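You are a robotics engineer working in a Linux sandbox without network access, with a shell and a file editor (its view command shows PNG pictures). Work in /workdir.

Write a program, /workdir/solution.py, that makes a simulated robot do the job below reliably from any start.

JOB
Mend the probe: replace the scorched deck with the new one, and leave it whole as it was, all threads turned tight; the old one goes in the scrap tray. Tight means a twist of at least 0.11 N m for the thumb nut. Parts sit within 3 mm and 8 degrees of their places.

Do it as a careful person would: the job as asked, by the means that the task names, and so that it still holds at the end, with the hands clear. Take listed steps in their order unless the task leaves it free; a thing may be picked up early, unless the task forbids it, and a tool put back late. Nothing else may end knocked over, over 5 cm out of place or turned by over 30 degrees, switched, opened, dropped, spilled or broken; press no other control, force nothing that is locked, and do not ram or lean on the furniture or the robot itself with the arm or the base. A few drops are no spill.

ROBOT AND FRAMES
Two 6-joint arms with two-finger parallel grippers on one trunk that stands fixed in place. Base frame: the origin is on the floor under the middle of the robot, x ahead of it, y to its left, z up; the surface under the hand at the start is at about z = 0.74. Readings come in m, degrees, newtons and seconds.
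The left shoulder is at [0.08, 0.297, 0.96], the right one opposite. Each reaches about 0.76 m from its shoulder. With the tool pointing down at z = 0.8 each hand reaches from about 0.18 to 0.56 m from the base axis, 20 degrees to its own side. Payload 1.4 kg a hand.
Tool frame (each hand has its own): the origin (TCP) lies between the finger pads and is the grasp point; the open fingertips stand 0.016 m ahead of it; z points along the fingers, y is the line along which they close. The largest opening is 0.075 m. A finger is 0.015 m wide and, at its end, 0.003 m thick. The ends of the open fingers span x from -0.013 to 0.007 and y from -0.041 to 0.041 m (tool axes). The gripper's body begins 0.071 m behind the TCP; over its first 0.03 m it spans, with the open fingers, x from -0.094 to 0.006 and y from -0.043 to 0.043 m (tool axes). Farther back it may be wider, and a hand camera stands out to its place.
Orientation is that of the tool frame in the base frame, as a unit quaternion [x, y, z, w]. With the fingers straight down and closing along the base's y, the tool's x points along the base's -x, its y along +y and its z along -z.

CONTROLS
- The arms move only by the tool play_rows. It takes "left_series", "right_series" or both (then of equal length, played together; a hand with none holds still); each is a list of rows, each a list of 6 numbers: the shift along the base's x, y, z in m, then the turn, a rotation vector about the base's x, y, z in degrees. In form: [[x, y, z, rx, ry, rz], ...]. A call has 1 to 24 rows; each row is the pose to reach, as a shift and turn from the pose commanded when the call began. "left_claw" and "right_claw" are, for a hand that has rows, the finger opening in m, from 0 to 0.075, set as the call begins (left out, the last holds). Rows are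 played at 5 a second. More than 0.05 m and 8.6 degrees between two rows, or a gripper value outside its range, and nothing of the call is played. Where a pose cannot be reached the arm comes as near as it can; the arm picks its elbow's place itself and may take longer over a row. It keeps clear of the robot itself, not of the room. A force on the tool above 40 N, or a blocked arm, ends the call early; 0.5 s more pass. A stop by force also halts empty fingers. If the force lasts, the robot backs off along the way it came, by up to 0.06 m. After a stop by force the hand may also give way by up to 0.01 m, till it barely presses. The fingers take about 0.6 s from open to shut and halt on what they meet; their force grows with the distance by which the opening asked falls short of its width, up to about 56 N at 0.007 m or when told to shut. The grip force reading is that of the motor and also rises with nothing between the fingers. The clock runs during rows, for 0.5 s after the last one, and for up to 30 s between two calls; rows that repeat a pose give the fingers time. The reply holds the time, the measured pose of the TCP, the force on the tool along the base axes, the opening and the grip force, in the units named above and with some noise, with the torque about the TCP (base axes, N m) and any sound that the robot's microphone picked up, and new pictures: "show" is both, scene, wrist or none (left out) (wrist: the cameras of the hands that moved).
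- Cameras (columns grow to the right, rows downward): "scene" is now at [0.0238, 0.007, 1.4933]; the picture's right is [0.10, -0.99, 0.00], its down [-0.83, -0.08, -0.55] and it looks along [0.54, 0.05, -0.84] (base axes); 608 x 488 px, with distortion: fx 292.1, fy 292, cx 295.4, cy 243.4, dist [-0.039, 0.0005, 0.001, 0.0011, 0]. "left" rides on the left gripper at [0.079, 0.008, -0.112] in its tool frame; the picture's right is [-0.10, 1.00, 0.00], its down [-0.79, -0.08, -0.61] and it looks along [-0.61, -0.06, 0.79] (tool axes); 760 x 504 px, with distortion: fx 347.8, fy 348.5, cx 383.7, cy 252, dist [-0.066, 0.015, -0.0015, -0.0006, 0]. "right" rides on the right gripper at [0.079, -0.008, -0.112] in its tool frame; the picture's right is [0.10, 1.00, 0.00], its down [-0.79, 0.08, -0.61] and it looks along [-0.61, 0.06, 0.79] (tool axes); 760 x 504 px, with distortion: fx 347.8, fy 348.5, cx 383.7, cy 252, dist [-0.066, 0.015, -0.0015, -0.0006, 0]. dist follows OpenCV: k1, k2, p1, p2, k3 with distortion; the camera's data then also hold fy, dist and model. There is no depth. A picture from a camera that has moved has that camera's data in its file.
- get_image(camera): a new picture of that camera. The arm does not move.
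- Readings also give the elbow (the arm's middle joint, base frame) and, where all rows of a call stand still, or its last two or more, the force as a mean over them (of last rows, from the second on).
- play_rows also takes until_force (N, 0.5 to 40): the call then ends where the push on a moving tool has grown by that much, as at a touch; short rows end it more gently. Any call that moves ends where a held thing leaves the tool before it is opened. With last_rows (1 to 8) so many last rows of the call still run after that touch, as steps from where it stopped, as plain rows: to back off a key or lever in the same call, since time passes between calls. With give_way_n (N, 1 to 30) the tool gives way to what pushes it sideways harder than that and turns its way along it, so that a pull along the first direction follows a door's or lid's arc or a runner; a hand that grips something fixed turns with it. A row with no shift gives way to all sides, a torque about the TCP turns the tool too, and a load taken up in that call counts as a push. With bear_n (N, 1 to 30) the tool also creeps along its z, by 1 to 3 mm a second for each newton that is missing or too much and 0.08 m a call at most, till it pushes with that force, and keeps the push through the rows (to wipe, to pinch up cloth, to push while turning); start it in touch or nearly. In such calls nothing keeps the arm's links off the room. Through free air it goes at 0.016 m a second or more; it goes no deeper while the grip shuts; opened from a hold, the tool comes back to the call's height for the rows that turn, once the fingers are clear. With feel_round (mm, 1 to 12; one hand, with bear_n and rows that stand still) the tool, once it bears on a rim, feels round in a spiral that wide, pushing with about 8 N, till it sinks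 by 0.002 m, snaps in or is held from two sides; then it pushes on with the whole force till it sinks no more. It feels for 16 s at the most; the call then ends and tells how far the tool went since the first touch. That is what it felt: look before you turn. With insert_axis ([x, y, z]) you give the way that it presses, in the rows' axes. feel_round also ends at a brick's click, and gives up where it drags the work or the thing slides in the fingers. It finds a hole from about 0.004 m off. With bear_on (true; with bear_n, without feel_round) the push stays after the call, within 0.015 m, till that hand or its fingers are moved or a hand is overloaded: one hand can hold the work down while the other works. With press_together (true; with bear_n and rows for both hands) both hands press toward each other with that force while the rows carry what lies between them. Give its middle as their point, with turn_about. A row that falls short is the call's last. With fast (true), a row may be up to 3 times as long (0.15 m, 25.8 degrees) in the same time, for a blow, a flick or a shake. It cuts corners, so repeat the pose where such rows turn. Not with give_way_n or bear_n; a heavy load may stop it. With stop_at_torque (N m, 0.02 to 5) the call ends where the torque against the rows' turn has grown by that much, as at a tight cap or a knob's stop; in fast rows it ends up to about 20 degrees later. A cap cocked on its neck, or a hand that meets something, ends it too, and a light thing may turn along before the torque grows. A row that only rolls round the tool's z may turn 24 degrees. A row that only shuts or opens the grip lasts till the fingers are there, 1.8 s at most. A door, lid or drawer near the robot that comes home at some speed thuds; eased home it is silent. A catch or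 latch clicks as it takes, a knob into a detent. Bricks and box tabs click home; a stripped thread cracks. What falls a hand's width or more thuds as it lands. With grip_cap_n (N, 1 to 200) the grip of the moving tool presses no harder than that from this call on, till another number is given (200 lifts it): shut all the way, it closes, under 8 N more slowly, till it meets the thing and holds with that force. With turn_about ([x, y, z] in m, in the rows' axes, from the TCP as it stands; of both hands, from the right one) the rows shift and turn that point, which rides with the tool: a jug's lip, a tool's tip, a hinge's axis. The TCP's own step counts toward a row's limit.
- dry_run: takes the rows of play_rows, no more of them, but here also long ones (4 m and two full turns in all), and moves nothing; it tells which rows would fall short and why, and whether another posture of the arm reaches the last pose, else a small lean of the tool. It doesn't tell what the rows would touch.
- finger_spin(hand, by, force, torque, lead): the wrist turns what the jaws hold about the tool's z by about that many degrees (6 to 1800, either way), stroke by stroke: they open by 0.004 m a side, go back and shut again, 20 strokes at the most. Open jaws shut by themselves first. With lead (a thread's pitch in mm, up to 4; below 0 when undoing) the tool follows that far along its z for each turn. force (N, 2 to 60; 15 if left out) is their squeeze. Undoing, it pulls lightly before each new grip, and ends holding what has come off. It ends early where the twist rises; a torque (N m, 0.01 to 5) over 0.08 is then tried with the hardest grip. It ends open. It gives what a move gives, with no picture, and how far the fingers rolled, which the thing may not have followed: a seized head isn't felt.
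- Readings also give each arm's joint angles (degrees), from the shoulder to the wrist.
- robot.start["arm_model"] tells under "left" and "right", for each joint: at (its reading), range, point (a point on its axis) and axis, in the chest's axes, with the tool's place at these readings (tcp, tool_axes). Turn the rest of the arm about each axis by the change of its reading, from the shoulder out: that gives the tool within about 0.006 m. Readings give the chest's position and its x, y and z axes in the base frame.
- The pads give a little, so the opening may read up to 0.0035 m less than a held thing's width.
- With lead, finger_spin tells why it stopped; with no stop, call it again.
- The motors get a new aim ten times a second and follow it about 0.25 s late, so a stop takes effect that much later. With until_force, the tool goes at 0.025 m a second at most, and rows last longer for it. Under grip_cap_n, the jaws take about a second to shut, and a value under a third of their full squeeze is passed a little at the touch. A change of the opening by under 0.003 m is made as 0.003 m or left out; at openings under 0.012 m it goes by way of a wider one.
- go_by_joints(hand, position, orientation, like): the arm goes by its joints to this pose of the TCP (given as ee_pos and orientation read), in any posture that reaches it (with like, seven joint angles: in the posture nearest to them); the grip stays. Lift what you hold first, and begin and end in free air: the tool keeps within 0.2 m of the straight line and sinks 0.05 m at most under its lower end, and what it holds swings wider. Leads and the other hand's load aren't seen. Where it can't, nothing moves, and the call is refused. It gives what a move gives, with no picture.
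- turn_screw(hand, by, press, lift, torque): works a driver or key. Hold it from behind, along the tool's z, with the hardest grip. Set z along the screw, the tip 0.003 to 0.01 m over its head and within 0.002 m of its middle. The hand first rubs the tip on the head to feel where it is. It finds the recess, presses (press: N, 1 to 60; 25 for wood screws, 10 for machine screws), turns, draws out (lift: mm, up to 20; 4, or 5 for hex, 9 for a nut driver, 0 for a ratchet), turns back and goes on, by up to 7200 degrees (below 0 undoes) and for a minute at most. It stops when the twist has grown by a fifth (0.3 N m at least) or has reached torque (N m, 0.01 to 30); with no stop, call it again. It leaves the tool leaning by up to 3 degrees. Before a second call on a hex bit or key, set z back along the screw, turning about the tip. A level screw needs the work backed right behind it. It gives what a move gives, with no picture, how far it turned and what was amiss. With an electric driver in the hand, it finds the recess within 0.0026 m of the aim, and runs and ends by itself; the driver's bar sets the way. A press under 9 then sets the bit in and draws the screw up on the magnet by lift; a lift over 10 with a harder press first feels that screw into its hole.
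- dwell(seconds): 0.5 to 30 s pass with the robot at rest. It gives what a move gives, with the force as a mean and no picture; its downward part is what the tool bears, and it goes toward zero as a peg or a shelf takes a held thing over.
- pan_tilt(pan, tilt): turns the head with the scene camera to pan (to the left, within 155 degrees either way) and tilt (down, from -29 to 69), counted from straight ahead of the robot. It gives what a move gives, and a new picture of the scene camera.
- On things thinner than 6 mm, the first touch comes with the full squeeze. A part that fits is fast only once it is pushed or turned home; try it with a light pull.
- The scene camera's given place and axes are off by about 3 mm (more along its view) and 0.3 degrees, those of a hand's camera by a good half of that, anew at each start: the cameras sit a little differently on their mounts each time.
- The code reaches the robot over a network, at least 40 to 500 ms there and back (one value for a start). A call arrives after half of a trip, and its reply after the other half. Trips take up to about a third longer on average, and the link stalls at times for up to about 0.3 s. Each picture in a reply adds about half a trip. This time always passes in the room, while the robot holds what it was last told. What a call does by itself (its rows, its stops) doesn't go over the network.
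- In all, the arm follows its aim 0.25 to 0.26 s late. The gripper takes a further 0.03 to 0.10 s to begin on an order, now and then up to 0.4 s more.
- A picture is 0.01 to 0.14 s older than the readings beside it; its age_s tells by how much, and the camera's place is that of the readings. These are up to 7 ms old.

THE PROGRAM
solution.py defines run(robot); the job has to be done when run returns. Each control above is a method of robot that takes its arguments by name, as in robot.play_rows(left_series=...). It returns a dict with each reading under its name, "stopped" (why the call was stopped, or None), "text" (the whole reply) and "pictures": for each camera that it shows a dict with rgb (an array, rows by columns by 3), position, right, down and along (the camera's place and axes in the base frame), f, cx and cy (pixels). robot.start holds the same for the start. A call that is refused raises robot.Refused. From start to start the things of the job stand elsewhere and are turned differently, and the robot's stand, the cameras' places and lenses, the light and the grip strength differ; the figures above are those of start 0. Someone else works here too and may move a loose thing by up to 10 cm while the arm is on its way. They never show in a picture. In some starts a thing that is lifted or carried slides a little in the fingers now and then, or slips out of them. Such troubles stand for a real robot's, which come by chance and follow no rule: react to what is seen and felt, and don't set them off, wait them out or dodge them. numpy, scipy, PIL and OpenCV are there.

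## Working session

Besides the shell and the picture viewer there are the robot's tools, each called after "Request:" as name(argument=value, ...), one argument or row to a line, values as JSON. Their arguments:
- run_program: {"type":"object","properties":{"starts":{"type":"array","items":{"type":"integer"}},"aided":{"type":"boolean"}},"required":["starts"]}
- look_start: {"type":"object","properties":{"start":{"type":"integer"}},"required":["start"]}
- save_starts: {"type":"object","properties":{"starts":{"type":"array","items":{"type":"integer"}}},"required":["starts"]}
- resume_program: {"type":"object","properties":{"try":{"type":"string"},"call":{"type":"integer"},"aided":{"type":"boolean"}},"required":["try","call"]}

Start 0 reads:
time_s: 0.0
left_ee_pos: [0.3023, 0.2527, 0.9881]
left_orientation: [0.001, 1.0, -0.007, 0.003]
left_force: [-0.2, 0.7, 0.4]
left_ft_torque: [0.02, 0.03, 0.0]
left_opening: 0.0749
left_grasp_force: 0.0
left_joint angles: [8.9, 3.5, 0.0, 99.1, 77.0, 89.2, 8.8]
left_elbow: [0.0959, 0.2939, 1.2241]
right_ee_pos: [0.2712, -0.0258, 0.9895]
right_orientation: [-0.001, 1.0, 0.009, -0.001]
right_force: [0.1, 0.4, 0.2]
right_ft_torque: [0.01, 0.02, 0.02]
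right_opening: 0.0749
right_grasp_force: 0.1
right_joint angles: [46.7, 22.5, 0.0, 75.4, 81.5, 89.2, 46.6]
right_elbow: [0.1431, -0.2121, 1.2041]
chest position: [-0.0001, -0.0001, 0.96]
chest axes: [[1.0, -0.0004, 0.0], [0.0004, 1.0, 0.0], [0.0, 0.0, 1.0]]
head pan, tilt: [5.7, 56.8]
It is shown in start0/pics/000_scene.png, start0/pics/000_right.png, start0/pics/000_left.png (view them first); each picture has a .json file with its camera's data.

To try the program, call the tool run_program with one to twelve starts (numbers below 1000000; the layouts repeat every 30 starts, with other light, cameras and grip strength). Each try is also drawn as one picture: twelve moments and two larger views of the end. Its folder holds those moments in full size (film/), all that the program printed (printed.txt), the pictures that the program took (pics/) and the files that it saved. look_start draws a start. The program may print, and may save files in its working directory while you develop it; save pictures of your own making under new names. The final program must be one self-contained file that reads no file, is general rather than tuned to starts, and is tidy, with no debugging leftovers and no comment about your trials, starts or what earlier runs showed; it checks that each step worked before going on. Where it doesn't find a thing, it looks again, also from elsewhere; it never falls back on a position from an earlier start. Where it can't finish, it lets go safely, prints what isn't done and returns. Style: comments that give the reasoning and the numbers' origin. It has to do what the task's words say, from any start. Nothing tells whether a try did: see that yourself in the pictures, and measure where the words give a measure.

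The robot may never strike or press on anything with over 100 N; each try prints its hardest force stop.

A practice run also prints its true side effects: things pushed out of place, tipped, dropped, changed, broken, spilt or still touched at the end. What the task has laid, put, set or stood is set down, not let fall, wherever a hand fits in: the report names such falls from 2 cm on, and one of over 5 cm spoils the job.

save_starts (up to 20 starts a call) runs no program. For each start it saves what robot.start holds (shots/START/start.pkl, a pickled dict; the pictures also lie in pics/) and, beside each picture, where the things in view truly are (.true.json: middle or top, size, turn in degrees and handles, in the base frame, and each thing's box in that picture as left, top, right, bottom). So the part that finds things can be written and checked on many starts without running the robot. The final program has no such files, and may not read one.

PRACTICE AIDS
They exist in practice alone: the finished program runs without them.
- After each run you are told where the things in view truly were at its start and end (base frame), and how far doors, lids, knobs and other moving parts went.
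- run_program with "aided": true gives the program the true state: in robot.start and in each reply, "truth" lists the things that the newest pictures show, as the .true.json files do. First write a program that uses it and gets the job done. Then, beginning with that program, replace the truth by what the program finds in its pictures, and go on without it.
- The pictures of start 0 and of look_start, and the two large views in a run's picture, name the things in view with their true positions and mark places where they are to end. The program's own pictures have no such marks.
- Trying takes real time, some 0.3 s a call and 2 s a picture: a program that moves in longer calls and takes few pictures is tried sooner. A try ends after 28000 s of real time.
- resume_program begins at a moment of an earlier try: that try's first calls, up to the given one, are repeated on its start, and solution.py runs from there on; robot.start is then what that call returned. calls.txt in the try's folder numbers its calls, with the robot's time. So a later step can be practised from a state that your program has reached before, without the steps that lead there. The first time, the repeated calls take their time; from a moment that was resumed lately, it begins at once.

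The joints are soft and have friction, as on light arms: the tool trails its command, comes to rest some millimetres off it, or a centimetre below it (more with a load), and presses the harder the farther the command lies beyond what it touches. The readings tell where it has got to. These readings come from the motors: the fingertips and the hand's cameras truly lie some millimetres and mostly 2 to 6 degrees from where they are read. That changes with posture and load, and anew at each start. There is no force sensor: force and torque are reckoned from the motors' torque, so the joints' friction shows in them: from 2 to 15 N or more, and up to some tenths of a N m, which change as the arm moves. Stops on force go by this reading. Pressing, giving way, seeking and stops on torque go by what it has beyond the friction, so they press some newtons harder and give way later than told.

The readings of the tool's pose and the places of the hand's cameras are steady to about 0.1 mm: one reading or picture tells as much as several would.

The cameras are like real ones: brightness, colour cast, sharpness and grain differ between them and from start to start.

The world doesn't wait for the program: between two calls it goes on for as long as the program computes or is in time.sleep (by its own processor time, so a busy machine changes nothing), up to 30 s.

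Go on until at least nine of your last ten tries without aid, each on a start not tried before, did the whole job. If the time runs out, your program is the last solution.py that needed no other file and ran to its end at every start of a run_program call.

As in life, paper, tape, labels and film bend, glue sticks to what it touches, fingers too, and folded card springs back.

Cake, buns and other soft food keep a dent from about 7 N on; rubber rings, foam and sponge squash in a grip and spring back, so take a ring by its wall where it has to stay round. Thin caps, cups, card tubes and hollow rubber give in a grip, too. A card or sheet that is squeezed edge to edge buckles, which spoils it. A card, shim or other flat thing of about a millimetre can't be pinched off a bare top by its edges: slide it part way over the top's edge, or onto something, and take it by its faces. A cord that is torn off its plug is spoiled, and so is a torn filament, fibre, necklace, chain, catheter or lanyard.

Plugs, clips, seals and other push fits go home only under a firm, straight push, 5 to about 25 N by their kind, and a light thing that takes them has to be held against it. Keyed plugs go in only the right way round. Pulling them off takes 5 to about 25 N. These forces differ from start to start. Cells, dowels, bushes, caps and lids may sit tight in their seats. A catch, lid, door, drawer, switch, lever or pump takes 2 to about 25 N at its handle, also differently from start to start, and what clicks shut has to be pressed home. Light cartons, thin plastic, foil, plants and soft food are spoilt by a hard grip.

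```bash
cd /workdir; ls -laR . | head -50; cat start0/pics/*.json; nproc; free -g; python3 -c "import cv2, scipy, numpy, sys; print(cv2.__version__, scipy.__version__, numpy.__version__, sys.version)"
```

```text
.:
total 16
drwxr-xr-x  4 agent agent 4096 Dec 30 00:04 .
drwxr-xr-x 22 root  root  4096 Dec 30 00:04 ..
drwxr-xr-x  2 agent agent 4096 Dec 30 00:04 pics
drwxr-xr-x  3 agent agent 4096 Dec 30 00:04 start0

./pics:
total 8
drwxr-xr-x 2 agent agent 4096 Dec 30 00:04 .
drwxr-xr-x 4 agent agent 4096 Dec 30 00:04 ..

./start0:
total 12
drwxr-xr-x 3 agent agent 4096 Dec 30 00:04 .
drwxr-xr-x 4 agent agent 4096 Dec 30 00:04 ..
drwxr-xr-x 2 agent agent 4096 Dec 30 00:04 pics

./start0/pics:
total 1548
drwxr-xr-x 2 agent agent   4096 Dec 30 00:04 .
drwxr-xr-x 3 agent agent   4096 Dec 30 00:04 ..
-rw-r--r-- 1 agent agent    277 Jan  1  1970 000_left.json
-rw-r--r-- 1 agent agent 537556 Jan  1  1970 000_left.png
-rw-r--r-- 1 agent agent    276 Jan  1  1970 000_right.json
-rw-r--r-- 1 agent agent 555487 Jan  1  1970 000_right.png
-rw-r--r-- 1 agent agent    271 Jan  1  1970 000_scene.json
-rw-r--r-- 1 agent agent 466669 Jan  1  1970 000_scene.png
{"position": [0.2232, 0.2621, 1.0988], "right": [0.0985, 0.995, -0.0148], "down": [0.7833, -0.0684, 0.6178], "along": [0.6138, -0.0725, -0.7861], "f": 347.8, "cx": 383.7, "cy": 252.0, "fy": 348.5, "dist": [-0.066, 0.015, -0.0015, -0.0006, 0], "model": "radial", "age_s": 0.037}{"position": [0.1924, -0.0356, 1.1021], "right": [-0.1004, 0.9948, 0.0172], "down": [0.7875, 0.0689, 0.6123], "along": [0.608, 0.0749, -0.7904], "f": 347.8, "cx": 383.7, "cy": 252.0, "fy": 348.5, "dist": [-0.066, 0.015, -0.0015, -0.0006, 0], "model": "radial", "age_s": 0.037}{"position": [0.0238, 0.007, 1.4933], "right": [0.0997, -0.995, 0.0], "down": [-0.833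, -0.0834, -0.5469], "along": [0.5442, 0.0545, -0.8372], "f": 292.1, "cx": 295.4, "cy": 243.4, "fy": 292.0, "dist": [-0.039, 0.0005, 0.001, 0.0011, 0], "model": "radial", "age_s": 0.043}2
               total        used        free      shared  buff/cache   available
Mem:               3           0           3           0           0           3
Swap:              0           0           0
4.12.0 1.16.1 2.3.5 3.13.15 (main, Aug  5 2026, 12:25:43) [GCC 15.3.0]
```

View /workdir/start0/pics/000_scene.png

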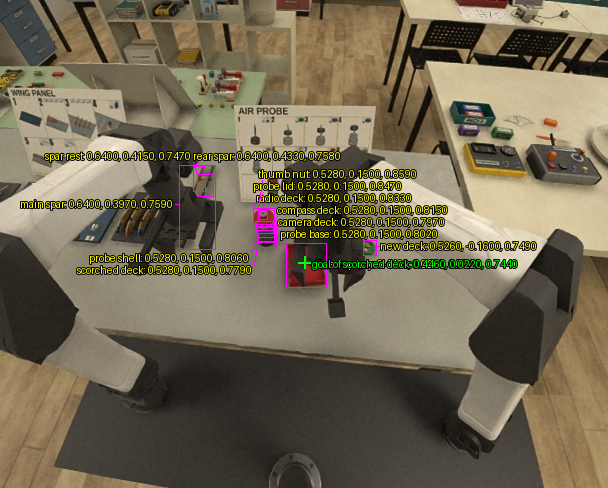

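View /workdir/start0/pics/000_right.png

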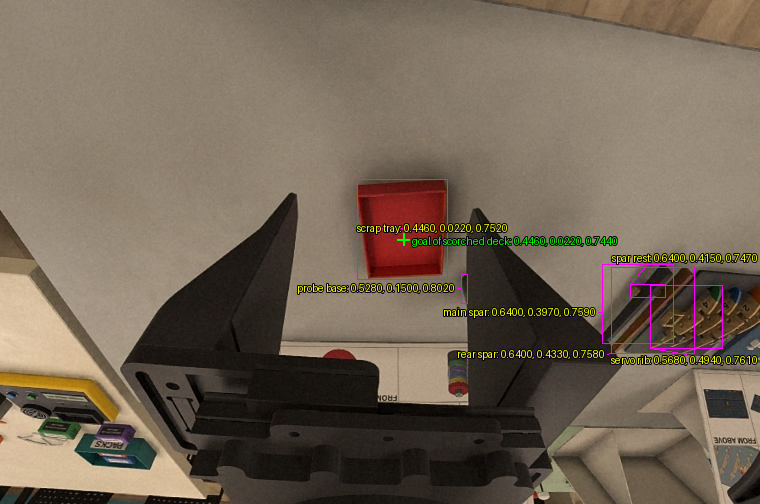

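View /workdir/start0/pics/000_left.png

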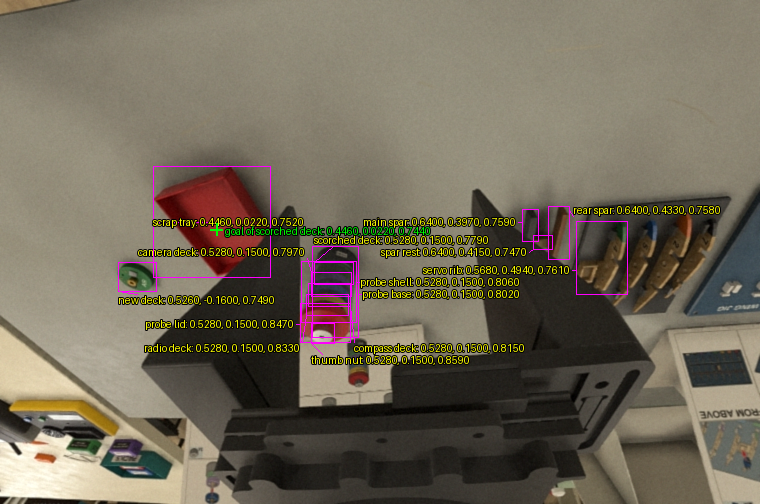

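Request:
save_starts(
  starts=[0,1,2,3,4,5,6,7,8,9,10,11,12,13,14,15,16,17,18,19],
)

```text
shots/0: start.pkl, pics/000_scene.true.json, pics/000_right.true.json, pics/000_left.true.json
shots/1: start.pkl, pics/000_scene.true.json, pics/000_right.true.json, pics/000_left.true.json
shots/2: start.pkl, pics/000_scene.true.json, pics/000_right.true.json, pics/000_left.true.json
shots/3: start.pkl, pics/000_scene.true.json, pics/000_right.true.json, pics/000_left.true.json
shots/4: start.pkl, pics/000_scene.true.json, pics/000_right.true.json, pics/000_left.true.json
shots/5: start.pkl, pics/000_scene.true.json, pics/000_right.true.json, pics/000_left.true.json
shots/6: start.pkl, pics/000_scene.true.json, pics/000_right.true.json, pics/000_left.true.json
shots/7: start.pkl, pics/000_scene.true.json, pics/000_right.true.json, pics/000_left.true.json
shots/8: start.pkl, pics/000_scene.true.json, pics/000_right.true.json, pics/000_left.true.json
shots/9: start.pkl, pics/000_scene.true.json, pics/000_right.true.json, pics/000_left.true.json
shots/10: start.pkl, pics/000_scene.true.json, pics/000_right.true.json, pics/000_left.true.json
shots/11: start.pkl, pics/000_scene.true.json, pics/000_right.true.json, pics/000_left.true.json
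shots/12: start.pkl, pics/000_scene.true.json, pics/000_right.true.json, pics/000_left.true.json
shots/13: start.pkl, pics/000_scene.true.json, pics/000_right.true.json, pics/000_left.true.json
shots/14: start.pkl, pics/000_scene.true.json, pics/000_right.true.json, pics/000_left.true.json
shots/15: start.pkl, pics/000_scene.true.json, pics/000_right.true.json, pics/000_left.true.json
shots/16: start.pkl, pics/000_scene.true.json, pics/000_right.true.json, pics/000_left.true.json
shots/17: start.pkl, pics/000_scene.true.json, pics/000_right.true.json, pics/000_left.true.json
shots/18: start.pkl, pics/000_scene.true.json, pics/000_right.true.json, pics/000_left.true.json
shots/19: start.pkl, pics/000_scene.true.json, pics/000_right.true.json, pics/000_left.true.json
```

Request:
look_start(
  start=1,
)

```text
time_s: 0.0
left_ee_pos: [0.3073, 0.2384, 0.9904]
left_orientation: [0.001, 1.0, -0.006, -0.011]
left_force: [-0.3, 0.4, 0.9]
left_ft_torque: [0.03, 0.0, 0.0]
left_opening: 0.075
left_grasp_force: 0.2
left_joint angles: [11.4, 6.5, 0.0, 95.6, 79.0, 89.0, 11.3]
left_elbow: [0.1088, 0.2901, 1.222]
right_ee_pos: [0.2726, -0.0374, 1.0121]
right_orientation: [-0.002, 1.0, 0.0, 0.007]
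right_force: [0.2, -0.2, -0.1]
right_ft_torque: [0.02, 0.01, 0.0]
right_opening: 0.075
right_grasp_force: 0.0
right_joint angles: [45.9, 21.6, 0.0, 71.4, 86.5, 90.6, 45.7]
right_elbow: [0.141, -0.216, 1.2062]
chest position: [-0.0, 0.0001, 0.96]
chest axes: [[1.0, -0.0004, 0.0], [0.0004, 1.0, 0.0], [0.0, 0.0, 1.0]]
head pan, tilt: [3.6, 55.1]
pictures: runs/002_start1/pics/000_scene.png, runs/002_start1/pics/000_right.png, runs/002_start1/pics/000_left.png
```

```bash
cd /workdir; ls shots/0 shots/0/pics; cat shots/0/pics/000_scene.true.json; echo; cat shots/0/pics/000_left.true.json; echo; python3 -c "
import pickle
s=pickle.load(open('shots/0/start.pkl','rb'))
for k,v in s.items():
    if k=='pictures':
        for c,p in v.items(): print(c,{a:(b if a!='rgb' else b.shape) for a,b in p.items()})
    else: print(k,v)
"
```

```text
shots/0:
pics
start.pkl

shots/0/pics:
000_left.json
000_left.png
000_left.true.json
000_right.json
000_right.png
000_right.true.json
000_scene.json
000_scene.png
000_scene.true.json
{"time_s": 0.0, "things": [{"name": "probe base", "centre": [0.528, 0.15, 0.802], "size": [0.058, 0.058, 0.124], "yaw": -118.0, "tilt": 0, "foot_top_z": [0.74, 0.864], "box": [257, 230, 276, 247]}, {"name": "new deck", "centre": [0.526, -0.16, 0.749], "size": [0.05, 0.05, 0.018], "yaw": 144.0, "tilt": 0, "foot_top_z": [0.74, 0.758], "box": [363, 240, 376, 255]}, {"name": "camera deck", "centre": [0.528, 0.15, 0.797], "size": [0.05, 0.05, 0.018], "yaw": -118.0, "tilt": 0, "foot_top_z": [0.788, 0.806], "box": [257, 226, 274, 237]}, {"name": "compass deck", "centre": [0.528, 0.15, 0.815], "size": [0.05, 0.05, 0.018], "yaw": -118.0, "tilt": 0, "foot_top_z": [0.806, 0.824], "box": [256, 224, 273, 233]}, {"name": "radio deck", "centre": [0.528, 0.15, 0.833], "size": [0.05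, 0.05, 0.018], "yaw": -118.0, "tilt": 0, "foot_top_z": [0.824, 0.842], "box": [256, 224, 273, 230]}, {"name": "probe shell", "centre": [0.528, 0.15, 0.806], "size": [0.058, 0.058, 0.072], "yaw": -118.0, "tilt": 0, "foot_top_z": [0.77, 0.842], "box": [255, 221, 276, 242]}, {"name": "probe lid", "centre": [0.528, 0.15, 0.847], "size": [0.058, 0.058, 0.01], "yaw": -118.0, "tilt": 0, "foot_top_z": [0.842, 0.852], "box": [253, 208, 274, 227]}, {"name": "thumb nut", "centre": [0.528, 0.15, 0.859], "size": [0.024, 0.024, 0.014], "yaw": -118.0, "tilt": 0, "foot_top_z": [0.852, 0.866], "box": [258, 210, 267, 219]}, {"name": "scorched deck", "centre": [0.528, 0.15, 0.779], "size": [0.05, 0.05, 0.018], "yaw": -118.0, "tilt": 0, "foot_top_z": [0.77, 0.788], "box": [258, 233, 274, 241]}, {"name": "scrap tray", "top": [0.446, 0.022, 0.744], "size": [0.122, 0.092], "yaw": 11.0}, {"name": "scrap tray", "centre": [0.446, 0.022, 0.752], "size": [0.13, 0.1, 0.025], "yaw": 11.0, "tilt": 0, "foot_top_z": [0.74, 0.765], "box": [286, 243, 326, 287]}, {"name": "main spar", "centre": [0.64, 0.397, 0.759], "size": [0.36, 0.008, 0.018], "yaw": 0.0, "tilt": 0, "foot_top_z": [0.75, 0.768], "box": [179, 165, 215, 249]}, {"name": "rear spar", "centre": [0.64, 0.433, 0.758], "size": [0.36, 0.006, 0.017], "yaw": 0.0, "tilt": 0, "foot_top_z": [0.75, 0.767], "box": [193, 166, 205, 191]}, {"name": "servo rib", "centre": [0.568, 0.494, 0.761], "size": [0.036, 0.166, 0.026], "yaw": -90.0, "tilt": 0, "foot_top_z": [0.748, 0.774]}, {"name": "spar rest", "centre": [0.64, 0.415, 0.747], "size": [0.264, 0.056, 0.014], "yaw": 0.0, "tilt": 0, "foot_top_z": [0.74, 0.754], "box": [197, 174, 213, 196]}]}
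{"time_s": 0.0, "things": [{"name": "probe base", "centre": [0.528, 0.15, 0.802], "size": [0.058, 0.058, 0.124], "yaw": -118.0, "tilt": 0, "foot_top_z": [0.74, 0.864], "box": [312, 246, 358, 337]}, {"name": "new deck", "centre": [0.526, -0.16, 0.749], "size": [0.05, 0.05, 0.018], "yaw": 144.0, "tilt": 0, "foot_top_z": [0.74, 0.758], "box": [118, 262, 156, 291]}, {"name": "camera deck", "centre": [0.528, 0.15, 0.797], "size": [0.05, 0.05, 0.018], "yaw": -118.0, "tilt": 0, "foot_top_z": [0.788, 0.806], "box": [311, 272, 351, 296]}, {"name": "compass deck", "centre": [0.528, 0.15, 0.815], "size": [0.05, 0.05, 0.018], "yaw": -118.0, "tilt": 0, "foot_top_z": [0.806, 0.824], "box": [308, 283, 350, 306]}, {"name": "radio deck", "centre": [0.528, 0.15, 0.833], "size": [0.05, 0.05, 0.018], "yaw": -118.0, "tilt": 0, "foot_top_z": [0.824, 0.842], "box": [306, 294, 348, 315]}, {"name": "probe shell", "centre": [0.528, 0.15, 0.806], "size": [0.058, 0.058, 0.072], "yaw": -118.0, "tilt": 0, "foot_top_z": [0.77, 0.842], "box": [301, 261, 356, 322]}, {"name": "probe lid", "centre": [0.528, 0.15, 0.847], "size": [0.058, 0.058, 0.01], "yaw": -118.0, "tilt": 0, "foot_top_z": [0.842, 0.852], "box": [300, 303, 350, 342]}, {"name": "thumb nut", "centre": [0.528, 0.15, 0.859], "size": [0.024, 0.024, 0.014], "yaw": -118.0, "tilt": 0, "foot_top_z": [0.852, 0.866], "box": [311, 323, 334, 343]}, {"name": "scorched deck", "centre": [0.528, 0.15, 0.779], "size": [0.05, 0.05, 0.018], "yaw": -118.0, "tilt": 0, "foot_top_z": [0.77, 0.788], "box": [314, 262, 353, 284]}, {"name": "scrap tray", "top": [0.446, 0.022, 0.744], "size": [0.122, 0.092], "yaw": 11.0}, {"name": "scrap tray", "centre": [0.446, 0.022, 0.752], "size": [0.13, 0.1, 0.025], "yaw": 11.0, "tilt": 0, "foot_top_z": [0.74, 0.765], "box": [153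, 166, 270, 277]}, {"name": "main spar", "centre": [0.64, 0.397, 0.759], "size": [0.36, 0.008, 0.018], "yaw": 0.0, "tilt": 0, "foot_top_z": [0.75, 0.768], "box": [522, 209, 538, 241]}, {"name": "rear spar", "centre": [0.64, 0.433, 0.758], "size": [0.36, 0.006, 0.017], "yaw": 0.0, "tilt": 0, "foot_top_z": [0.75, 0.767], "box": [548, 206, 569, 259]}, {"name": "servo rib", "centre": [0.568, 0.494, 0.761], "size": [0.036, 0.166, 0.026], "yaw": -90.0, "tilt": 0, "foot_top_z": [0.748, 0.774], "box": [576, 221, 627, 294]}, {"name": "spar rest", "centre": [0.64, 0.415, 0.747], "size": [0.264, 0.056, 0.014], "yaw": 0.0, "tilt": 0, "foot_top_z": [0.74, 0.754], "box": [533, 235, 552, 249]}]}
stopped None
text time_s: 0.0
left_ee_pos: [0.3023, 0.2527, 0.9881]
left_orientation: [0.001, 1.0, -0.007, 0.003]
left_force: [-0.2, 0.7, 0.4]
left_ft_torque: [0.02, 0.03, 0.0]
left_opening: 0.0749
left_grasp_force: 0.0
left_joint angles: [8.9, 3.5, 0.0, 99.1, 77.0, 89.2, 8.8]
left_elbow: [0.0959, 0.2939, 1.2241]
right_ee_pos: [0.2712, -0.0258, 0.9895]
right_orientation: [-0.001, 1.0, 0.009, -0.001]
right_force: [0.1, 0.4, 0.2]
right_ft_torque: [0.01, 0.02, 0.02]
right_opening: 0.0749
right_grasp_force: 0.1
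right_joint angles: [46.7, 22.5, 0.0, 75.4, 81.5, 89.2, 46.6]
right_elbow: [0.1431, -0.2121, 1.2041]
chest position: [-0.0001, -0.0001, 0.96]
chest axes: [[1.0, -0.0004, 0.0], [0.0004, 1.0, 0.0], [0.0, 0.0, 1.0]]
head pan, tilt: [5.7, 56.8]
time_s 0.0
left_ee_pos [0.3023, 0.2527, 0.9881]
left_orientation [0.001, 1.0, -0.007, 0.003]
left_force [-0.2, 0.7, 0.4]
left_ft_torque [0.02, 0.03, 0.0]
left_opening 0.0749
left_grasp_force 0.0
left_joint angles [8.9, 3.5, 0.0, 99.1, 77.0, 89.2, 8.8]
left_elbow [0.0959, 0.2939, 1.2241]
right_ee_pos [0.2712, -0.0258, 0.9895]
right_orientation [-0.001, 1.0, 0.009, -0.001]
right_force [0.1, 0.4, 0.2]
right_ft_torque [0.01, 0.02, 0.02]
right_opening 0.0749
right_grasp_force 0.1
right_joint angles [46.7, 22.5, 0.0, 75.4, 81.5, 89.2, 46.6]
right_elbow [0.1431, -0.2121, 1.2041]
chest position [-0.0001, -0.0001, 0.96]
chest axes [[1.0, -0.0004, 0.0], [0.0004, 1.0, 0.0], [0.0, 0.0, 1.0]]
head pan, tilt [5.7, 56.8]
scene {'position': array([0.0238, 0.007 , 1.4933]), 'right': array([ 0.0997, -0.995 ,  0.    ]), 'down': array([-0.833 , -0.0834, -0.5469]), 'along': array([ 0.5442,  0.0545, -0.8372]), 'f': 292.1, 'cx': 295.4, 'cy': 243.4, 'fy': 292.0, 'dist': array([-0.039 ,  0.0005,  0.001 ,  0.0011,  0.    ]), 'model': 'radial', 'age_s': 0.043, 'rgb': (488, 608, 3)}
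right {'position': array([ 0.1924, -0.0356,  1.1021]), 'right': array([-0.1004,  0.9948,  0.0172]), 'down': array([0.7875, 0.0689, 0.6123]), 'along': array([ 0.608 ,  0.0749, -0.7904]), 'f': 347.8, 'cx': 383.7, 'cy': 252.0, 'fy': 348.5, 'dist': array([-0.066 ,  0.015 , -0.0015, -0.0006,  0.    ]), 'model': 'radial', 'age_s': 0.037, 'rgb': (504, 760, 3)}
left {'position': array([0.2232, 0.2621, 1.0988]), 'right': array([ 0.0985,  0.995 , -0.0148]), 'down': array([ 0.7833, -0.0684,  0.6178]), 'along': array([ 0.6138, -0.0725, -0.7861]), 'f': 347.8, 'cx': 383.7, 'cy': 252.0, 'fy': 348.5, 'dist': array([-0.066 ,  0.015 , -0.0015, -0.0006,  0.    ]), 'model': 'radial', 'age_s': 0.037, 'rgb': (504, 760, 3)}
arm_model {'left': {'at': [8.91, 3.49, 0.01, 99.1, 76.96, 89.21, 8.8], 'range': [[-148.0, 173.0], [-88.0, 118.0], [0.0, 0.0], [2.0, 175.0], [-88.0, 88.0], [2.0, 178.0], [-118.0, 118.0]], 'point': [[0.06, 0.3, -0.0409], [0.0798, 0.2969, 0.0], [0.0798, 0.2969, 0.0], [0.0956, 0.2944, 0.2635], [0.3448, 0.2553, 0.2686], [0.3844, 0.2491, 0.195], [0.3455, 0.2547, 0.1593]], 'axis': [[0.0, 0.0, -1.0], [0.155, 0.9879, 0.0], [0.0, 0.0, 0.0], [0.155, 0.9879, 0.0], [0.155, 0.9879, 0.0], [0.9879, -0.155, 0.0077], [-0.0055, 0.0148, 0.9999]], 'slides': [False, False, False, False, False, False, False], 'tcp': [0.3023, 0.2529, 0.0281], 'tool_axes': [[-1.0, 0.002, -0.0056], [0.0021, 0.9999, -0.0148], [0.0055, -0.0148, -0.9999]]}, 'right': {'at': [46.74, 22.5, 0.0, 75.36, 81.46, 89.23, 46.62], 'range': [[-148.0, 173.0], [-88.0, 118.0], [0.0, 0.0], [2.0, 175.0], [-88.0, 88.0], [2.0, 178.0], [-118.0, 118.0]], 'point': [[0.06, -0.3, -0.0409], [0.0737, -0.2854, 0.0], [0.0737, -0.2854, 0.0], [0.1429, -0.2118, 0.2439], [0.3149, -0.0291, 0.2698], [0.3426, 0.0003, 0.1963], [0.3155, -0.0279, 0.1605]],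 'axis': [[0.0, 0.0, 1.0], [-0.7282, 0.6854, 0.0], [0.0, 0.0, 0.0], [-0.7282, 0.6854, 0.0], [-0.7282, 0.6854, 0.0], [-0.6853, -0.7282, -0.0118], [-0.0018, 0.0179, -0.9998]], 'slides': [False, False, False, False, False, False, False], 'tcp': [0.2712, -0.0256, 0.0296], 'tool_axes': [[-1.0, -0.0021, 0.0017], [-0.0021, 0.9998, 0.0179], [-0.0018, 0.0179, -0.9998]]}}
```

View /workdir/shots/0/pics/000_scene.png

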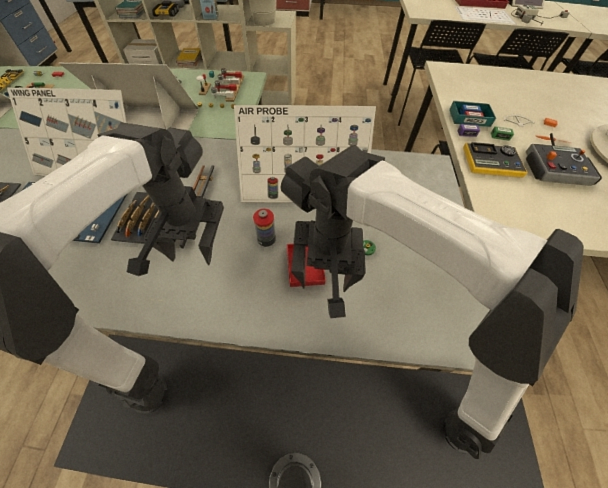

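View /workdir/shots/0/pics/000_left.png

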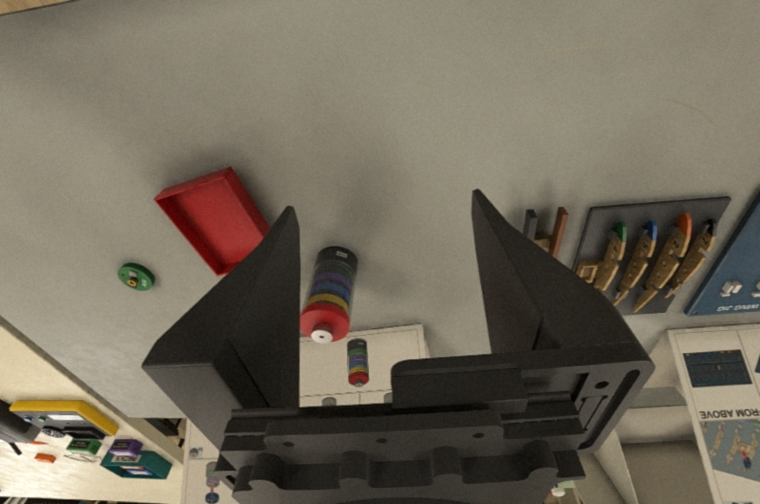

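Request:
save_starts(
  starts=[20,21,22,23,24,25,26,27,28,29,30,31,32,33,34,35,36,37,38,39],
)

```text
shots/20: start.pkl, pics/000_scene.true.json, pics/000_right.true.json, pics/000_left.true.json
shots/21: start.pkl, pics/000_scene.true.json, pics/000_right.true.json, pics/000_left.true.json
shots/22: start.pkl, pics/000_scene.true.json, pics/000_right.true.json, pics/000_left.true.json
shots/23: start.pkl, pics/000_scene.true.json, pics/000_right.true.json, pics/000_left.true.json
shots/24: start.pkl, pics/000_scene.true.json, pics/000_right.true.json, pics/000_left.true.json
shots/25: start.pkl, pics/000_scene.true.json, pics/000_right.true.json, pics/000_left.true.json
shots/26: start.pkl, pics/000_scene.true.json, pics/000_right.true.json, pics/000_left.true.json
shots/27: start.pkl, pics/000_scene.true.json, pics/000_right.true.json, pics/000_left.true.json
shots/28: start.pkl, pics/000_scene.true.json, pics/000_right.true.json, pics/000_left.true.json
shots/29: start.pkl, pics/000_scene.true.json, pics/000_right.true.json, pics/000_left.true.json
shots/30: start.pkl, pics/000_scene.true.json, pics/000_right.true.json, pics/000_left.true.json
shots/31: start.pkl, pics/000_scene.true.json, pics/000_right.true.json, pics/000_left.true.json
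shots/32: start.pkl, pics/000_scene.true.json, pics/000_right.true.json, pics/000_left.true.json
shots/33: start.pkl, pics/000_scene.true.json, pics/000_right.true.json, pics/000_left.true.json
shots/34: start.pkl, pics/000_scene.true.json, pics/000_right.true.json, pics/000_left.true.json
shots/35: start.pkl, pics/000_scene.true.json, pics/000_right.true.json, pics/000_left.true.json
shots/36: start.pkl, pics/000_scene.true.json, pics/000_right.true.json, pics/000_left.true.json
shots/37: start.pkl, pics/000_scene.true.json, pics/000_right.true.json, pics/000_left.true.json
shots/38: start.pkl, pics/000_scene.true.json, pics/000_right.true.json, pics/000_left.true.json
shots/39: start.pkl, pics/000_scene.true.json, pics/000_right.true.json, pics/000_left.true.json
```

```bash
cd /workdir; cat > tab.py <<'E'
import json,glob,pickle,sys
for s in range(40):
    T={}
    for c in ('scene','left','right'):
        try: d=json.load(open(f'shots/{s}/pics/000_{c}.true.json'))
        except Exception as e: continue
        for t in d['things']:
            if 'centre' in t: T[t['name']]=t
    st=pickle.load(open(f'shots/{s}/start.pkl','rb'))
    print(s,'L',st['left_ee_pos'],'R',st['right_ee_pos'],st['head pan, tilt'], st['chest position'])
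    for n,t in sorted(T.items(),key=lambda x:(x[1]['centre'][0],x[1]['centre'][2])):
        print('    ',n,t['centre'],t['size'],t['yaw'],t['foot_top_z'])
E
python3 tab.py | head -150
```

```text
0 L [0.3023, 0.2527, 0.9881] R [0.2712, -0.0258, 0.9895] [5.7, 56.8] [-0.0001, -0.0001, 0.96]
     scrap tray [0.446, 0.022, 0.752] [0.13, 0.1, 0.025] 11.0 [0.74, 0.765]
     new deck [0.526, -0.16, 0.749] [0.05, 0.05, 0.018] 144.0 [0.74, 0.758]
     scorched deck [0.528, 0.15, 0.779] [0.05, 0.05, 0.018] -118.0 [0.77, 0.788]
     camera deck [0.528, 0.15, 0.797] [0.05, 0.05, 0.018] -118.0 [0.788, 0.806]
     probe base [0.528, 0.15, 0.802] [0.058, 0.058, 0.124] -118.0 [0.74, 0.864]
     probe shell [0.528, 0.15, 0.806] [0.058, 0.058, 0.072] -118.0 [0.77, 0.842]
     compass deck [0.528, 0.15, 0.815] [0.05, 0.05, 0.018] -118.0 [0.806, 0.824]
     radio deck [0.528, 0.15, 0.833] [0.05, 0.05, 0.018] -118.0 [0.824, 0.842]
     probe lid [0.528, 0.15, 0.847] [0.058, 0.058, 0.01] -118.0 [0.842, 0.852]
     thumb nut [0.528, 0.15, 0.859] [0.024, 0.024, 0.014] -118.0 [0.852, 0.866]
     servo rib [0.568, 0.494, 0.761] [0.036, 0.166, 0.026] -90.0 [0.748, 0.774]
     spar rest [0.64, 0.415, 0.747] [0.264, 0.056, 0.014] 0.0 [0.74, 0.754]
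     rear spar [0.64, 0.433, 0.758] [0.36, 0.006, 0.017] 0.0 [0.75, 0.767]
     main spar [0.64, 0.397, 0.759] [0.36, 0.008, 0.018] 0.0 [0.75, 0.768]
1 L [0.3073, 0.2384, 0.9904] R [0.2726, -0.0374, 1.0121] [3.6, 55.1] [-0.0, 0.0001, 0.96]
     servo rib [0.468, 0.544, 0.761] [0.036, 0.166, 0.026] -90.0 [0.748, 0.774]
     new deck [0.492, 0.113, 0.749] [0.05, 0.05, 0.018] 103.0 [0.74, 0.758]
     scorched deck [0.52, 0.193, 0.779] [0.05, 0.05, 0.018] -100.0 [0.77, 0.788]
     camera deck [0.52, 0.193, 0.797] [0.05, 0.05, 0.018] -100.0 [0.788, 0.806]
     probe base [0.52, 0.193, 0.802] [0.058, 0.058, 0.124] -100.0 [0.74, 0.864]
     probe shell [0.52, 0.193, 0.806] [0.058, 0.058, 0.072] -100.0 [0.77, 0.842]
     compass deck [0.52, 0.193, 0.815] [0.05, 0.05, 0.018] -100.0 [0.806, 0.824]
     radio deck [0.52, 0.193, 0.833] [0.05, 0.05, 0.018] -100.0 [0.824, 0.842]
     probe lid [0.52, 0.193, 0.847] [0.058, 0.058, 0.01] -100.0 [0.842, 0.852]
     thumb nut [0.52, 0.193, 0.859] [0.024, 0.024, 0.014] -100.0 [0.852, 0.866]
     spar rest [0.54, 0.465, 0.747] [0.264, 0.056, 0.014] 0.0 [0.74, 0.754]
     rear spar [0.54, 0.483, 0.758] [0.36, 0.006, 0.017] 0.0 [0.75, 0.767]
     main spar [0.54, 0.447, 0.759] [0.36, 0.008, 0.018] 0.0 [0.75, 0.768]
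     scrap tray [0.55, -0.04, 0.752] [0.13, 0.1, 0.025] -90.0 [0.74, 0.765]
2 L [0.3295, 0.2173, 0.9884] R [0.2705, -0.0325, 1.0104] [19.5, 56.9] [-0.0002, -0.0001, 0.96]
     scorched deck [0.448, 0.146, 0.779] [0.05, 0.05, 0.018] -61.0 [0.77, 0.788]
     camera deck [0.448, 0.146, 0.797] [0.05, 0.05, 0.018] -61.0 [0.788, 0.806]
     probe base [0.448, 0.146, 0.802] [0.058, 0.058, 0.124] -61.0 [0.74, 0.864]
     probe shell [0.448, 0.146, 0.806] [0.058, 0.058, 0.072] -61.0 [0.77, 0.842]
     compass deck [0.448, 0.146, 0.815] [0.05, 0.05, 0.018] -61.0 [0.806, 0.824]
     radio deck [0.448, 0.146, 0.833] [0.05, 0.05, 0.018] -61.0 [0.824, 0.842]
     probe lid [0.448, 0.146, 0.847] [0.058, 0.058, 0.01] -61.0 [0.842, 0.852]
     thumb nut [0.448, 0.146, 0.859] [0.024, 0.024, 0.014] -61.0 [0.852, 0.866]
     new deck [0.73, 0.268, 0.749] [0.05, 0.05, 0.018] -3.0 [0.74, 0.758]
3 L [0.2848, 0.2732, 1.0151] R [0.2727, -0.0074, 0.9899] [11.0, 59.6] [-0.0001, 0.0001, 0.9601]
     new deck [0.36, -0.079, 0.749] [0.05, 0.05, 0.018] 55.0 [0.74, 0.758]
     wing rib [0.467, 0.547, 0.76] [0.004, 0.158, 0.025] -90.0 [0.748, 0.773]
     servo rib [0.468, 0.494, 0.761] [0.036, 0.166, 0.026] -90.0 [0.748, 0.774]
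     scorched deck [0.484, 0.186, 0.779] [0.05, 0.05, 0.018] -134.0 [0.77, 0.788]
     camera deck [0.484, 0.186, 0.797] [0.05, 0.05, 0.018] -134.0 [0.788, 0.806]
     probe base [0.484, 0.186, 0.802] [0.058, 0.058, 0.124] -134.0 [0.74, 0.864]
     probe shell [0.484, 0.186, 0.806] [0.058, 0.058, 0.072] -134.0 [0.77, 0.842]
     compass deck [0.484, 0.186, 0.815] [0.05, 0.05, 0.018] -134.0 [0.806, 0.824]
     radio deck [0.484, 0.186, 0.833] [0.05, 0.05, 0.018] -134.0 [0.824, 0.842]
     probe lid [0.484, 0.186, 0.847] [0.058, 0.058, 0.01] -134.0 [0.842, 0.852]
     thumb nut [0.484, 0.186, 0.859] [0.024, 0.024, 0.014] -134.0 [0.852, 0.866]
     spar rest [0.54, 0.415, 0.747] [0.264, 0.056, 0.014] 0.0 [0.74, 0.754]
     rear spar [0.54, 0.433, 0.758] [0.36, 0.006, 0.017] 0.0 [0.75, 0.767]
     main spar [0.54, 0.397, 0.759] [0.36, 0.008, 0.018] 0.0 [0.75, 0.768]
     scrap tray [0.55, -0.09, 0.752] [0.13, 0.1, 0.025] -90.0 [0.74, 0.765]
4 L [0.2956, 0.1556, 1.0293] R [0.2658, -0.0727, 0.9888] [7.4, 56.8] [-0.0, 0.0001, 0.96]
     scrap tray [0.46, -0.069, 0.752] [0.13, 0.1, 0.025] -82.0 [0.74, 0.765]
     scorched deck [0.494, 0.092, 0.779] [0.05, 0.05, 0.018] -41.0 [0.77, 0.788]
     camera deck [0.494, 0.092, 0.797] [0.05, 0.05, 0.018] -41.0 [0.788, 0.806]
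     probe base [0.494, 0.092, 0.802] [0.058, 0.058, 0.124] -41.0 [0.74, 0.864]
     probe shell [0.494, 0.092, 0.806] [0.058, 0.058, 0.072] -41.0 [0.77, 0.842]
     compass deck [0.494, 0.092, 0.815] [0.05, 0.05, 0.018] -41.0 [0.806, 0.824]
     radio deck [0.494, 0.092, 0.833] [0.05, 0.05, 0.018] -41.0 [0.824, 0.842]
     probe lid [0.494, 0.092, 0.847] [0.058, 0.058, 0.01] -41.0 [0.842, 0.852]
     thumb nut [0.494, 0.092, 0.859] [0.024, 0.024, 0.014] -41.0 [0.852, 0.866]
     new deck [0.502, 0.2, 0.749] [0.05, 0.05, 0.018] -144.0 [0.74, 0.758]
5 L [0.2758, 0.2822, 0.9872] R [0.2749, 0.0108, 0.9891] [12.0, 51.4] [-0.0, 0.0, 0.9599]
     scorched deck [0.532, 0.266, 0.779] [0.05, 0.05, 0.018] -140.0 [0.77, 0.788]
     camera deck [0.532, 0.266, 0.797] [0.05, 0.05, 0.018] -140.0 [0.788, 0.806]
     probe base [0.532, 0.266, 0.802] [0.058, 0.058, 0.124] -140.0 [0.74, 0.864]
     probe shell [0.532, 0.266, 0.806] [0.058, 0.058, 0.072] -140.0 [0.77, 0.842]
     compass deck [0.532, 0.266, 0.815] [0.05, 0.05, 0.018] -140.0 [0.806, 0.824]
     radio deck [0.532, 0.266, 0.833] [0.05, 0.05, 0.018] -140.0 [0.824, 0.842]
     probe lid [0.532, 0.266, 0.847] [0.058, 0.058, 0.01] -140.0 [0.842, 0.852]
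     thumb nut [0.532, 0.266, 0.859] [0.024, 0.024, 0.014] -140.0 [0.852, 0.866]
     new deck [0.679, 0.25, 0.749] [0.05, 0.05, 0.018] -4.0 [0.74, 0.758]
6 L [0.3387, 0.3124, 0.9887] R [0.2714, -0.0052, 0.9897] [10.6, 55.5] [-0.0, 0.0, 0.9598]
     scrap tray [0.467, -0.021, 0.752] [0.13, 0.1, 0.025] -148.0 [0.74, 0.765]
     new deck [0.502, 0.102, 0.749] [0.05, 0.05, 0.018] 161.0 [0.74, 0.758]
     wing rib [0.517, 0.597, 0.76] [0.004, 0.158, 0.025] -90.0 [0.748, 0.773]
     servo rib [0.518, 0.544, 0.761] [0.036, 0.166, 0.026] -90.0 [0.748, 0.774]
     scorched deck [0.56, 0.239, 0.779] [0.05, 0.05, 0.018] -124.0 [0.77, 0.788]
     camera deck [0.56, 0.239, 0.797] [0.05, 0.05, 0.018] -124.0 [0.788, 0.806]
     probe base [0.56, 0.239, 0.802] [0.058, 0.058, 0.124] -124.0 [0.74, 0.864]
     probe shell [0.56, 0.239, 0.806] [0.058, 0.058, 0.072] -124.0 [0.77, 0.842]
     compass deck [0.56, 0.239, 0.815] [0.05, 0.05, 0.018] -124.0 [0.806, 0.824]
     radio deck [0.56, 0.239, 0.833] [0.05, 0.05, 0.018] -124.0 [0.824, 0.842]
     probe lid [0.56, 0.239, 0.847] [0.058, 0.058, 0.01] -124.0 [0.842, 0.852]
     thumb nut [0.56, 0.239, 0.859] [0.024, 0.024, 0.014] -124.0 [0.852, 0.866]
     spar rest [0.59, 0.465, 0.747] [0.264, 0.056, 0.014] 0.0 [0.74, 0.754]
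     rear spar [0.59, 0.483, 0.758] [0.36, 0.006, 0.017] 0.0 [0.75, 0.767]
     main spar [0.59, 0.447, 0.759] [0.36, 0.008, 0.018] 0.0 [0.75, 0.768]
7 L [0.2451, 0.3555, 1.0118] R [0.2708, 0.0281, 0.99] [19.3, 58.3] [-0.0001, -0.0001, 0.9599]
     new deck [0.362, 0.147, 0.749] [0.05, 0.05, 0.018] -118.0 [0.74, 0.758]
     probe base [0.454, 0.276, 0.802] [0.058, 0.058, 0.124] -84.0 [0.74, 0.864]
     probe shell [0.454, 0.276, 0.806] [0.058, 0.058, 0.072] -84.0 [0.77, 0.842]
     compass deck [0.454, 0.276, 0.815] [0.05, 0.05, 0.018] -84.0 [0.806, 0.824]
     radio deck [0.454, 0.276, 0.833] [0.05, 0.05, 0.018] -84.0 [0.824, 0.842]
     thumb nut [0.454, 0.276, 0.859] [0.024, 0.024, 0.014] -84.0 [0.852, 0.866]
     scorched deck [0.455, 0.276, 0.779] [0.05, 0.05, 0.018] -84.0 [0.77, 0.788]
     camera deck [0.455, 0.276, 0.797] [0.05, 0.05, 0.018] -84.0 [0.788, 0.806]
     probe lid [0.455, 0.276, 0.847] [0.058, 0.058, 0.01] -84.0 [0.842, 0.852]
     servo rib [0.468, 0.644, 0.761] [0.036, 0.166, 0.026] -90.0 [0.748, 0.774]
     rear spar [0.54, 0.583, 0.758] [0.36, 0.006, 0.017] 0.0 [0.75, 0.767]
     main spar [0.54, 0.547, 0.759] [0.36, 0.008, 0.018] 0.0 [0.75, 0.768]
     scrap tray [0.55, 0.06, 0.752] [0.13, 0.1, 0.025] -90.0 [0.74, 0.765]
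8 L [0.2784, 0.2793, 0.9877] R [0.272, 0.0124, 0.9903] [15.4, 60.1] [0.0001, -0.0, 0.9599]
     new deck [0.301, 0.181, 0.749] [0.05, 0.05, 0.018] -120.0 [0.74, 0.758]
     scorched deck [0.461, 0.229, 0.779] [0.05, 0.05, 0.018] -179.0 [0.77, 0.788]
     camera deck [0.461, 0.229, 0.797] [0.05, 0.05, 0.018] -179.0 [0.788, 0.806]
     probe base [0.461, 0.229, 0.802] [0.058, 0.058, 0.124] -179.0 [0.74, 0.864]
     probe shell [0.461, 0.229, 0.806] [0.058, 0.058, 0.072] -179.0 [0.77, 0.842]
     compass deck [0.461, 0.229, 0.815] [0.05, 0.05, 0.018] -179.0 [0.806, 0.824]
     radio deck [0.461, 0.229, 0.833] [0.05, 0.05, 0.018] -179.0 [0.824, 0.842]
     probe lid [0.461, 0.229, 0.847] [0.058, 0.058, 0.01] -179.0 [0.842, 0.852]
     thumb nut [0.461, 0.229, 0.859] [0.024, 0.024, 0.014] -179.0 [0.852, 0.866]
     scrap tray [0.585, 0.107, 0.752] [0.13, 0.1, 0.025] 88.0 [0.74, 0.765]
     rear spar [0.59, 0.533, 0.758] [0.36, 0.006, 0.017] 0.0 [0.75, 0.767]
     main spar [0.59, 0.497, 0.759] [0.36, 0.008, 0.018] 0.0 [0.75, 0.768]
9 L [0.3304, 0.2167, 0.988] R [0.2689, -0.0395, 0.9897] [-8.5, 43.4] [-0.0, 0.0, 0.96]
     scorched deck [0.539, 0.153, 0.779] [0.05, 0.05, 0.018] -121.0 [0.77, 0.788]
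     camera deck [0.539, 0.153, 0.797] [0.05, 0.05, 0.018] -121.0 [0.788, 0.806]
     probe base [0.539, 0.153, 0.802] [0.058, 0.058, 0.124] -121.0 [0.74, 0.864]
     probe shell [0.539, 0.153, 0.806] [0.058, 0.058, 0.072] -121.0 [0.77, 0.842]
     compass deck [0.539, 0.153, 0.815] [0.05, 0.05, 0.018] -121.0 [0.806, 0.824]
     radio deck [0.539, 0.153, 0.833] [0.05, 0.05, 0.018] -121.0 [0.824, 0.842]
     probe lid [0.539, 0.153, 0.847] [0.058, 0.058, 0.01] -121.0 [0.842, 0.852]
     thumb nut [0.539, 0.153, 0.859] [0.024, 0.024, 0.014] -121.0 [0.852, 0.866]
     scrap tray [0.566, -0.081, 0.752] [0.13, 0.1, 0.025] -176.0 [0.74, 0.765]
     new deck [0.567, 0.047, 0.749] [0.05, 0.05, 0.018] -49.0 [0.74, 0.758]
     servo rib [0.568, 0.494, 0.761] [0.036, 0.166, 0.026] -90.0 [0.748, 0.774]
     spar rest [0.64, 0.415, 0.747] [0.264, 0.056, 0.014] 0.0 [0.74, 0.754]
     rear spar [0.64, 0.433, 0.758] [0.36, 0.006, 0.017] 0.0 [0.75, 0.767]
     main spar [0.64, 0.397, 0.759] [0.36, 0.008, 0.018] 0.0 [0.75, 0.768]
10 L [0.3348, 0.3555, 0.9889] R [0.2725, 0.0072, 0.9897] [14.4, 54.4] [0.0, -0.0, 0.96]
     new deck [0.4, 0.199, 0.749] [0.05, 0.05, 0.018] -44.0 [0.74, 0.758]
     scrap tray [0.496, -0.015, 0.752] [0.13, 0.1, 0.025] -175.0 [0.74, 0.765]
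     wing rib [0.517, 0.647, 0.76] [0.004, 0.158, 0.025] -90.0 [0.748, 0.773]
     servo rib [0.518, 0.594, 0.761] [0.036, 0.166, 0.026] -90.0 [0.748, 0.774]
     scorched deck [0.559, 0.286, 0.779] [0.05, 0.05, 0.018] -137.0 [0.77, 0.788]
     camera deck [0.559, 0.286, 0.797] [0.05, 0.05, 0.018] -137.0 [0.788, 0.806]
     probe base [0.559, 0.286, 0.802] [0.058, 0.058, 0.124] -137.0 [0.74, 0.864]
     probe shell [0.559, 0.286, 0.806] [0.058, 0.058, 0.072] -137.0 [0.77, 0.842]
     compass deck [0.559, 0.286, 0.815] [0.05, 0.05, 0.018] -137.0 [0.806, 0.824]
     radio deck [0.559, 0.286, 0.833] [0.05, 0.05, 0.018] -137.0 [0.824, 0.842]
     probe lid [0.559, 0.286, 0.847] [0.058, 0.058, 0.01] -137.0 [0.842, 0.852]
     thumb nut [0.559, 0.286, 0.859] [0.024, 0.024, 0.014] -137.0 [0.852, 0.866]
     spar rest [0.59, 0.515, 0.747] [0.264, 0.056, 0.014] 0.0 [0.74, 0.754]
     rear spar [0.59, 0.533, 0.758] [0.36, 0.006, 0.017] 0.0 [0.75, 0.767]Traceback (most recent call last):
  File "/workdir/tab.py", line 12, in <module>
    print('    ',n,t['centre'],t['size'],t['yaw'],t['foot_top_z'])
    ~~~~~^^^^^^^^^^^^^^^^^^^^^^^^^^^^^^^^^^^^^^^^^^^^^^^^^^^^^^^^^
BrokenPipeError: [Errno 32] Broken pipe
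```

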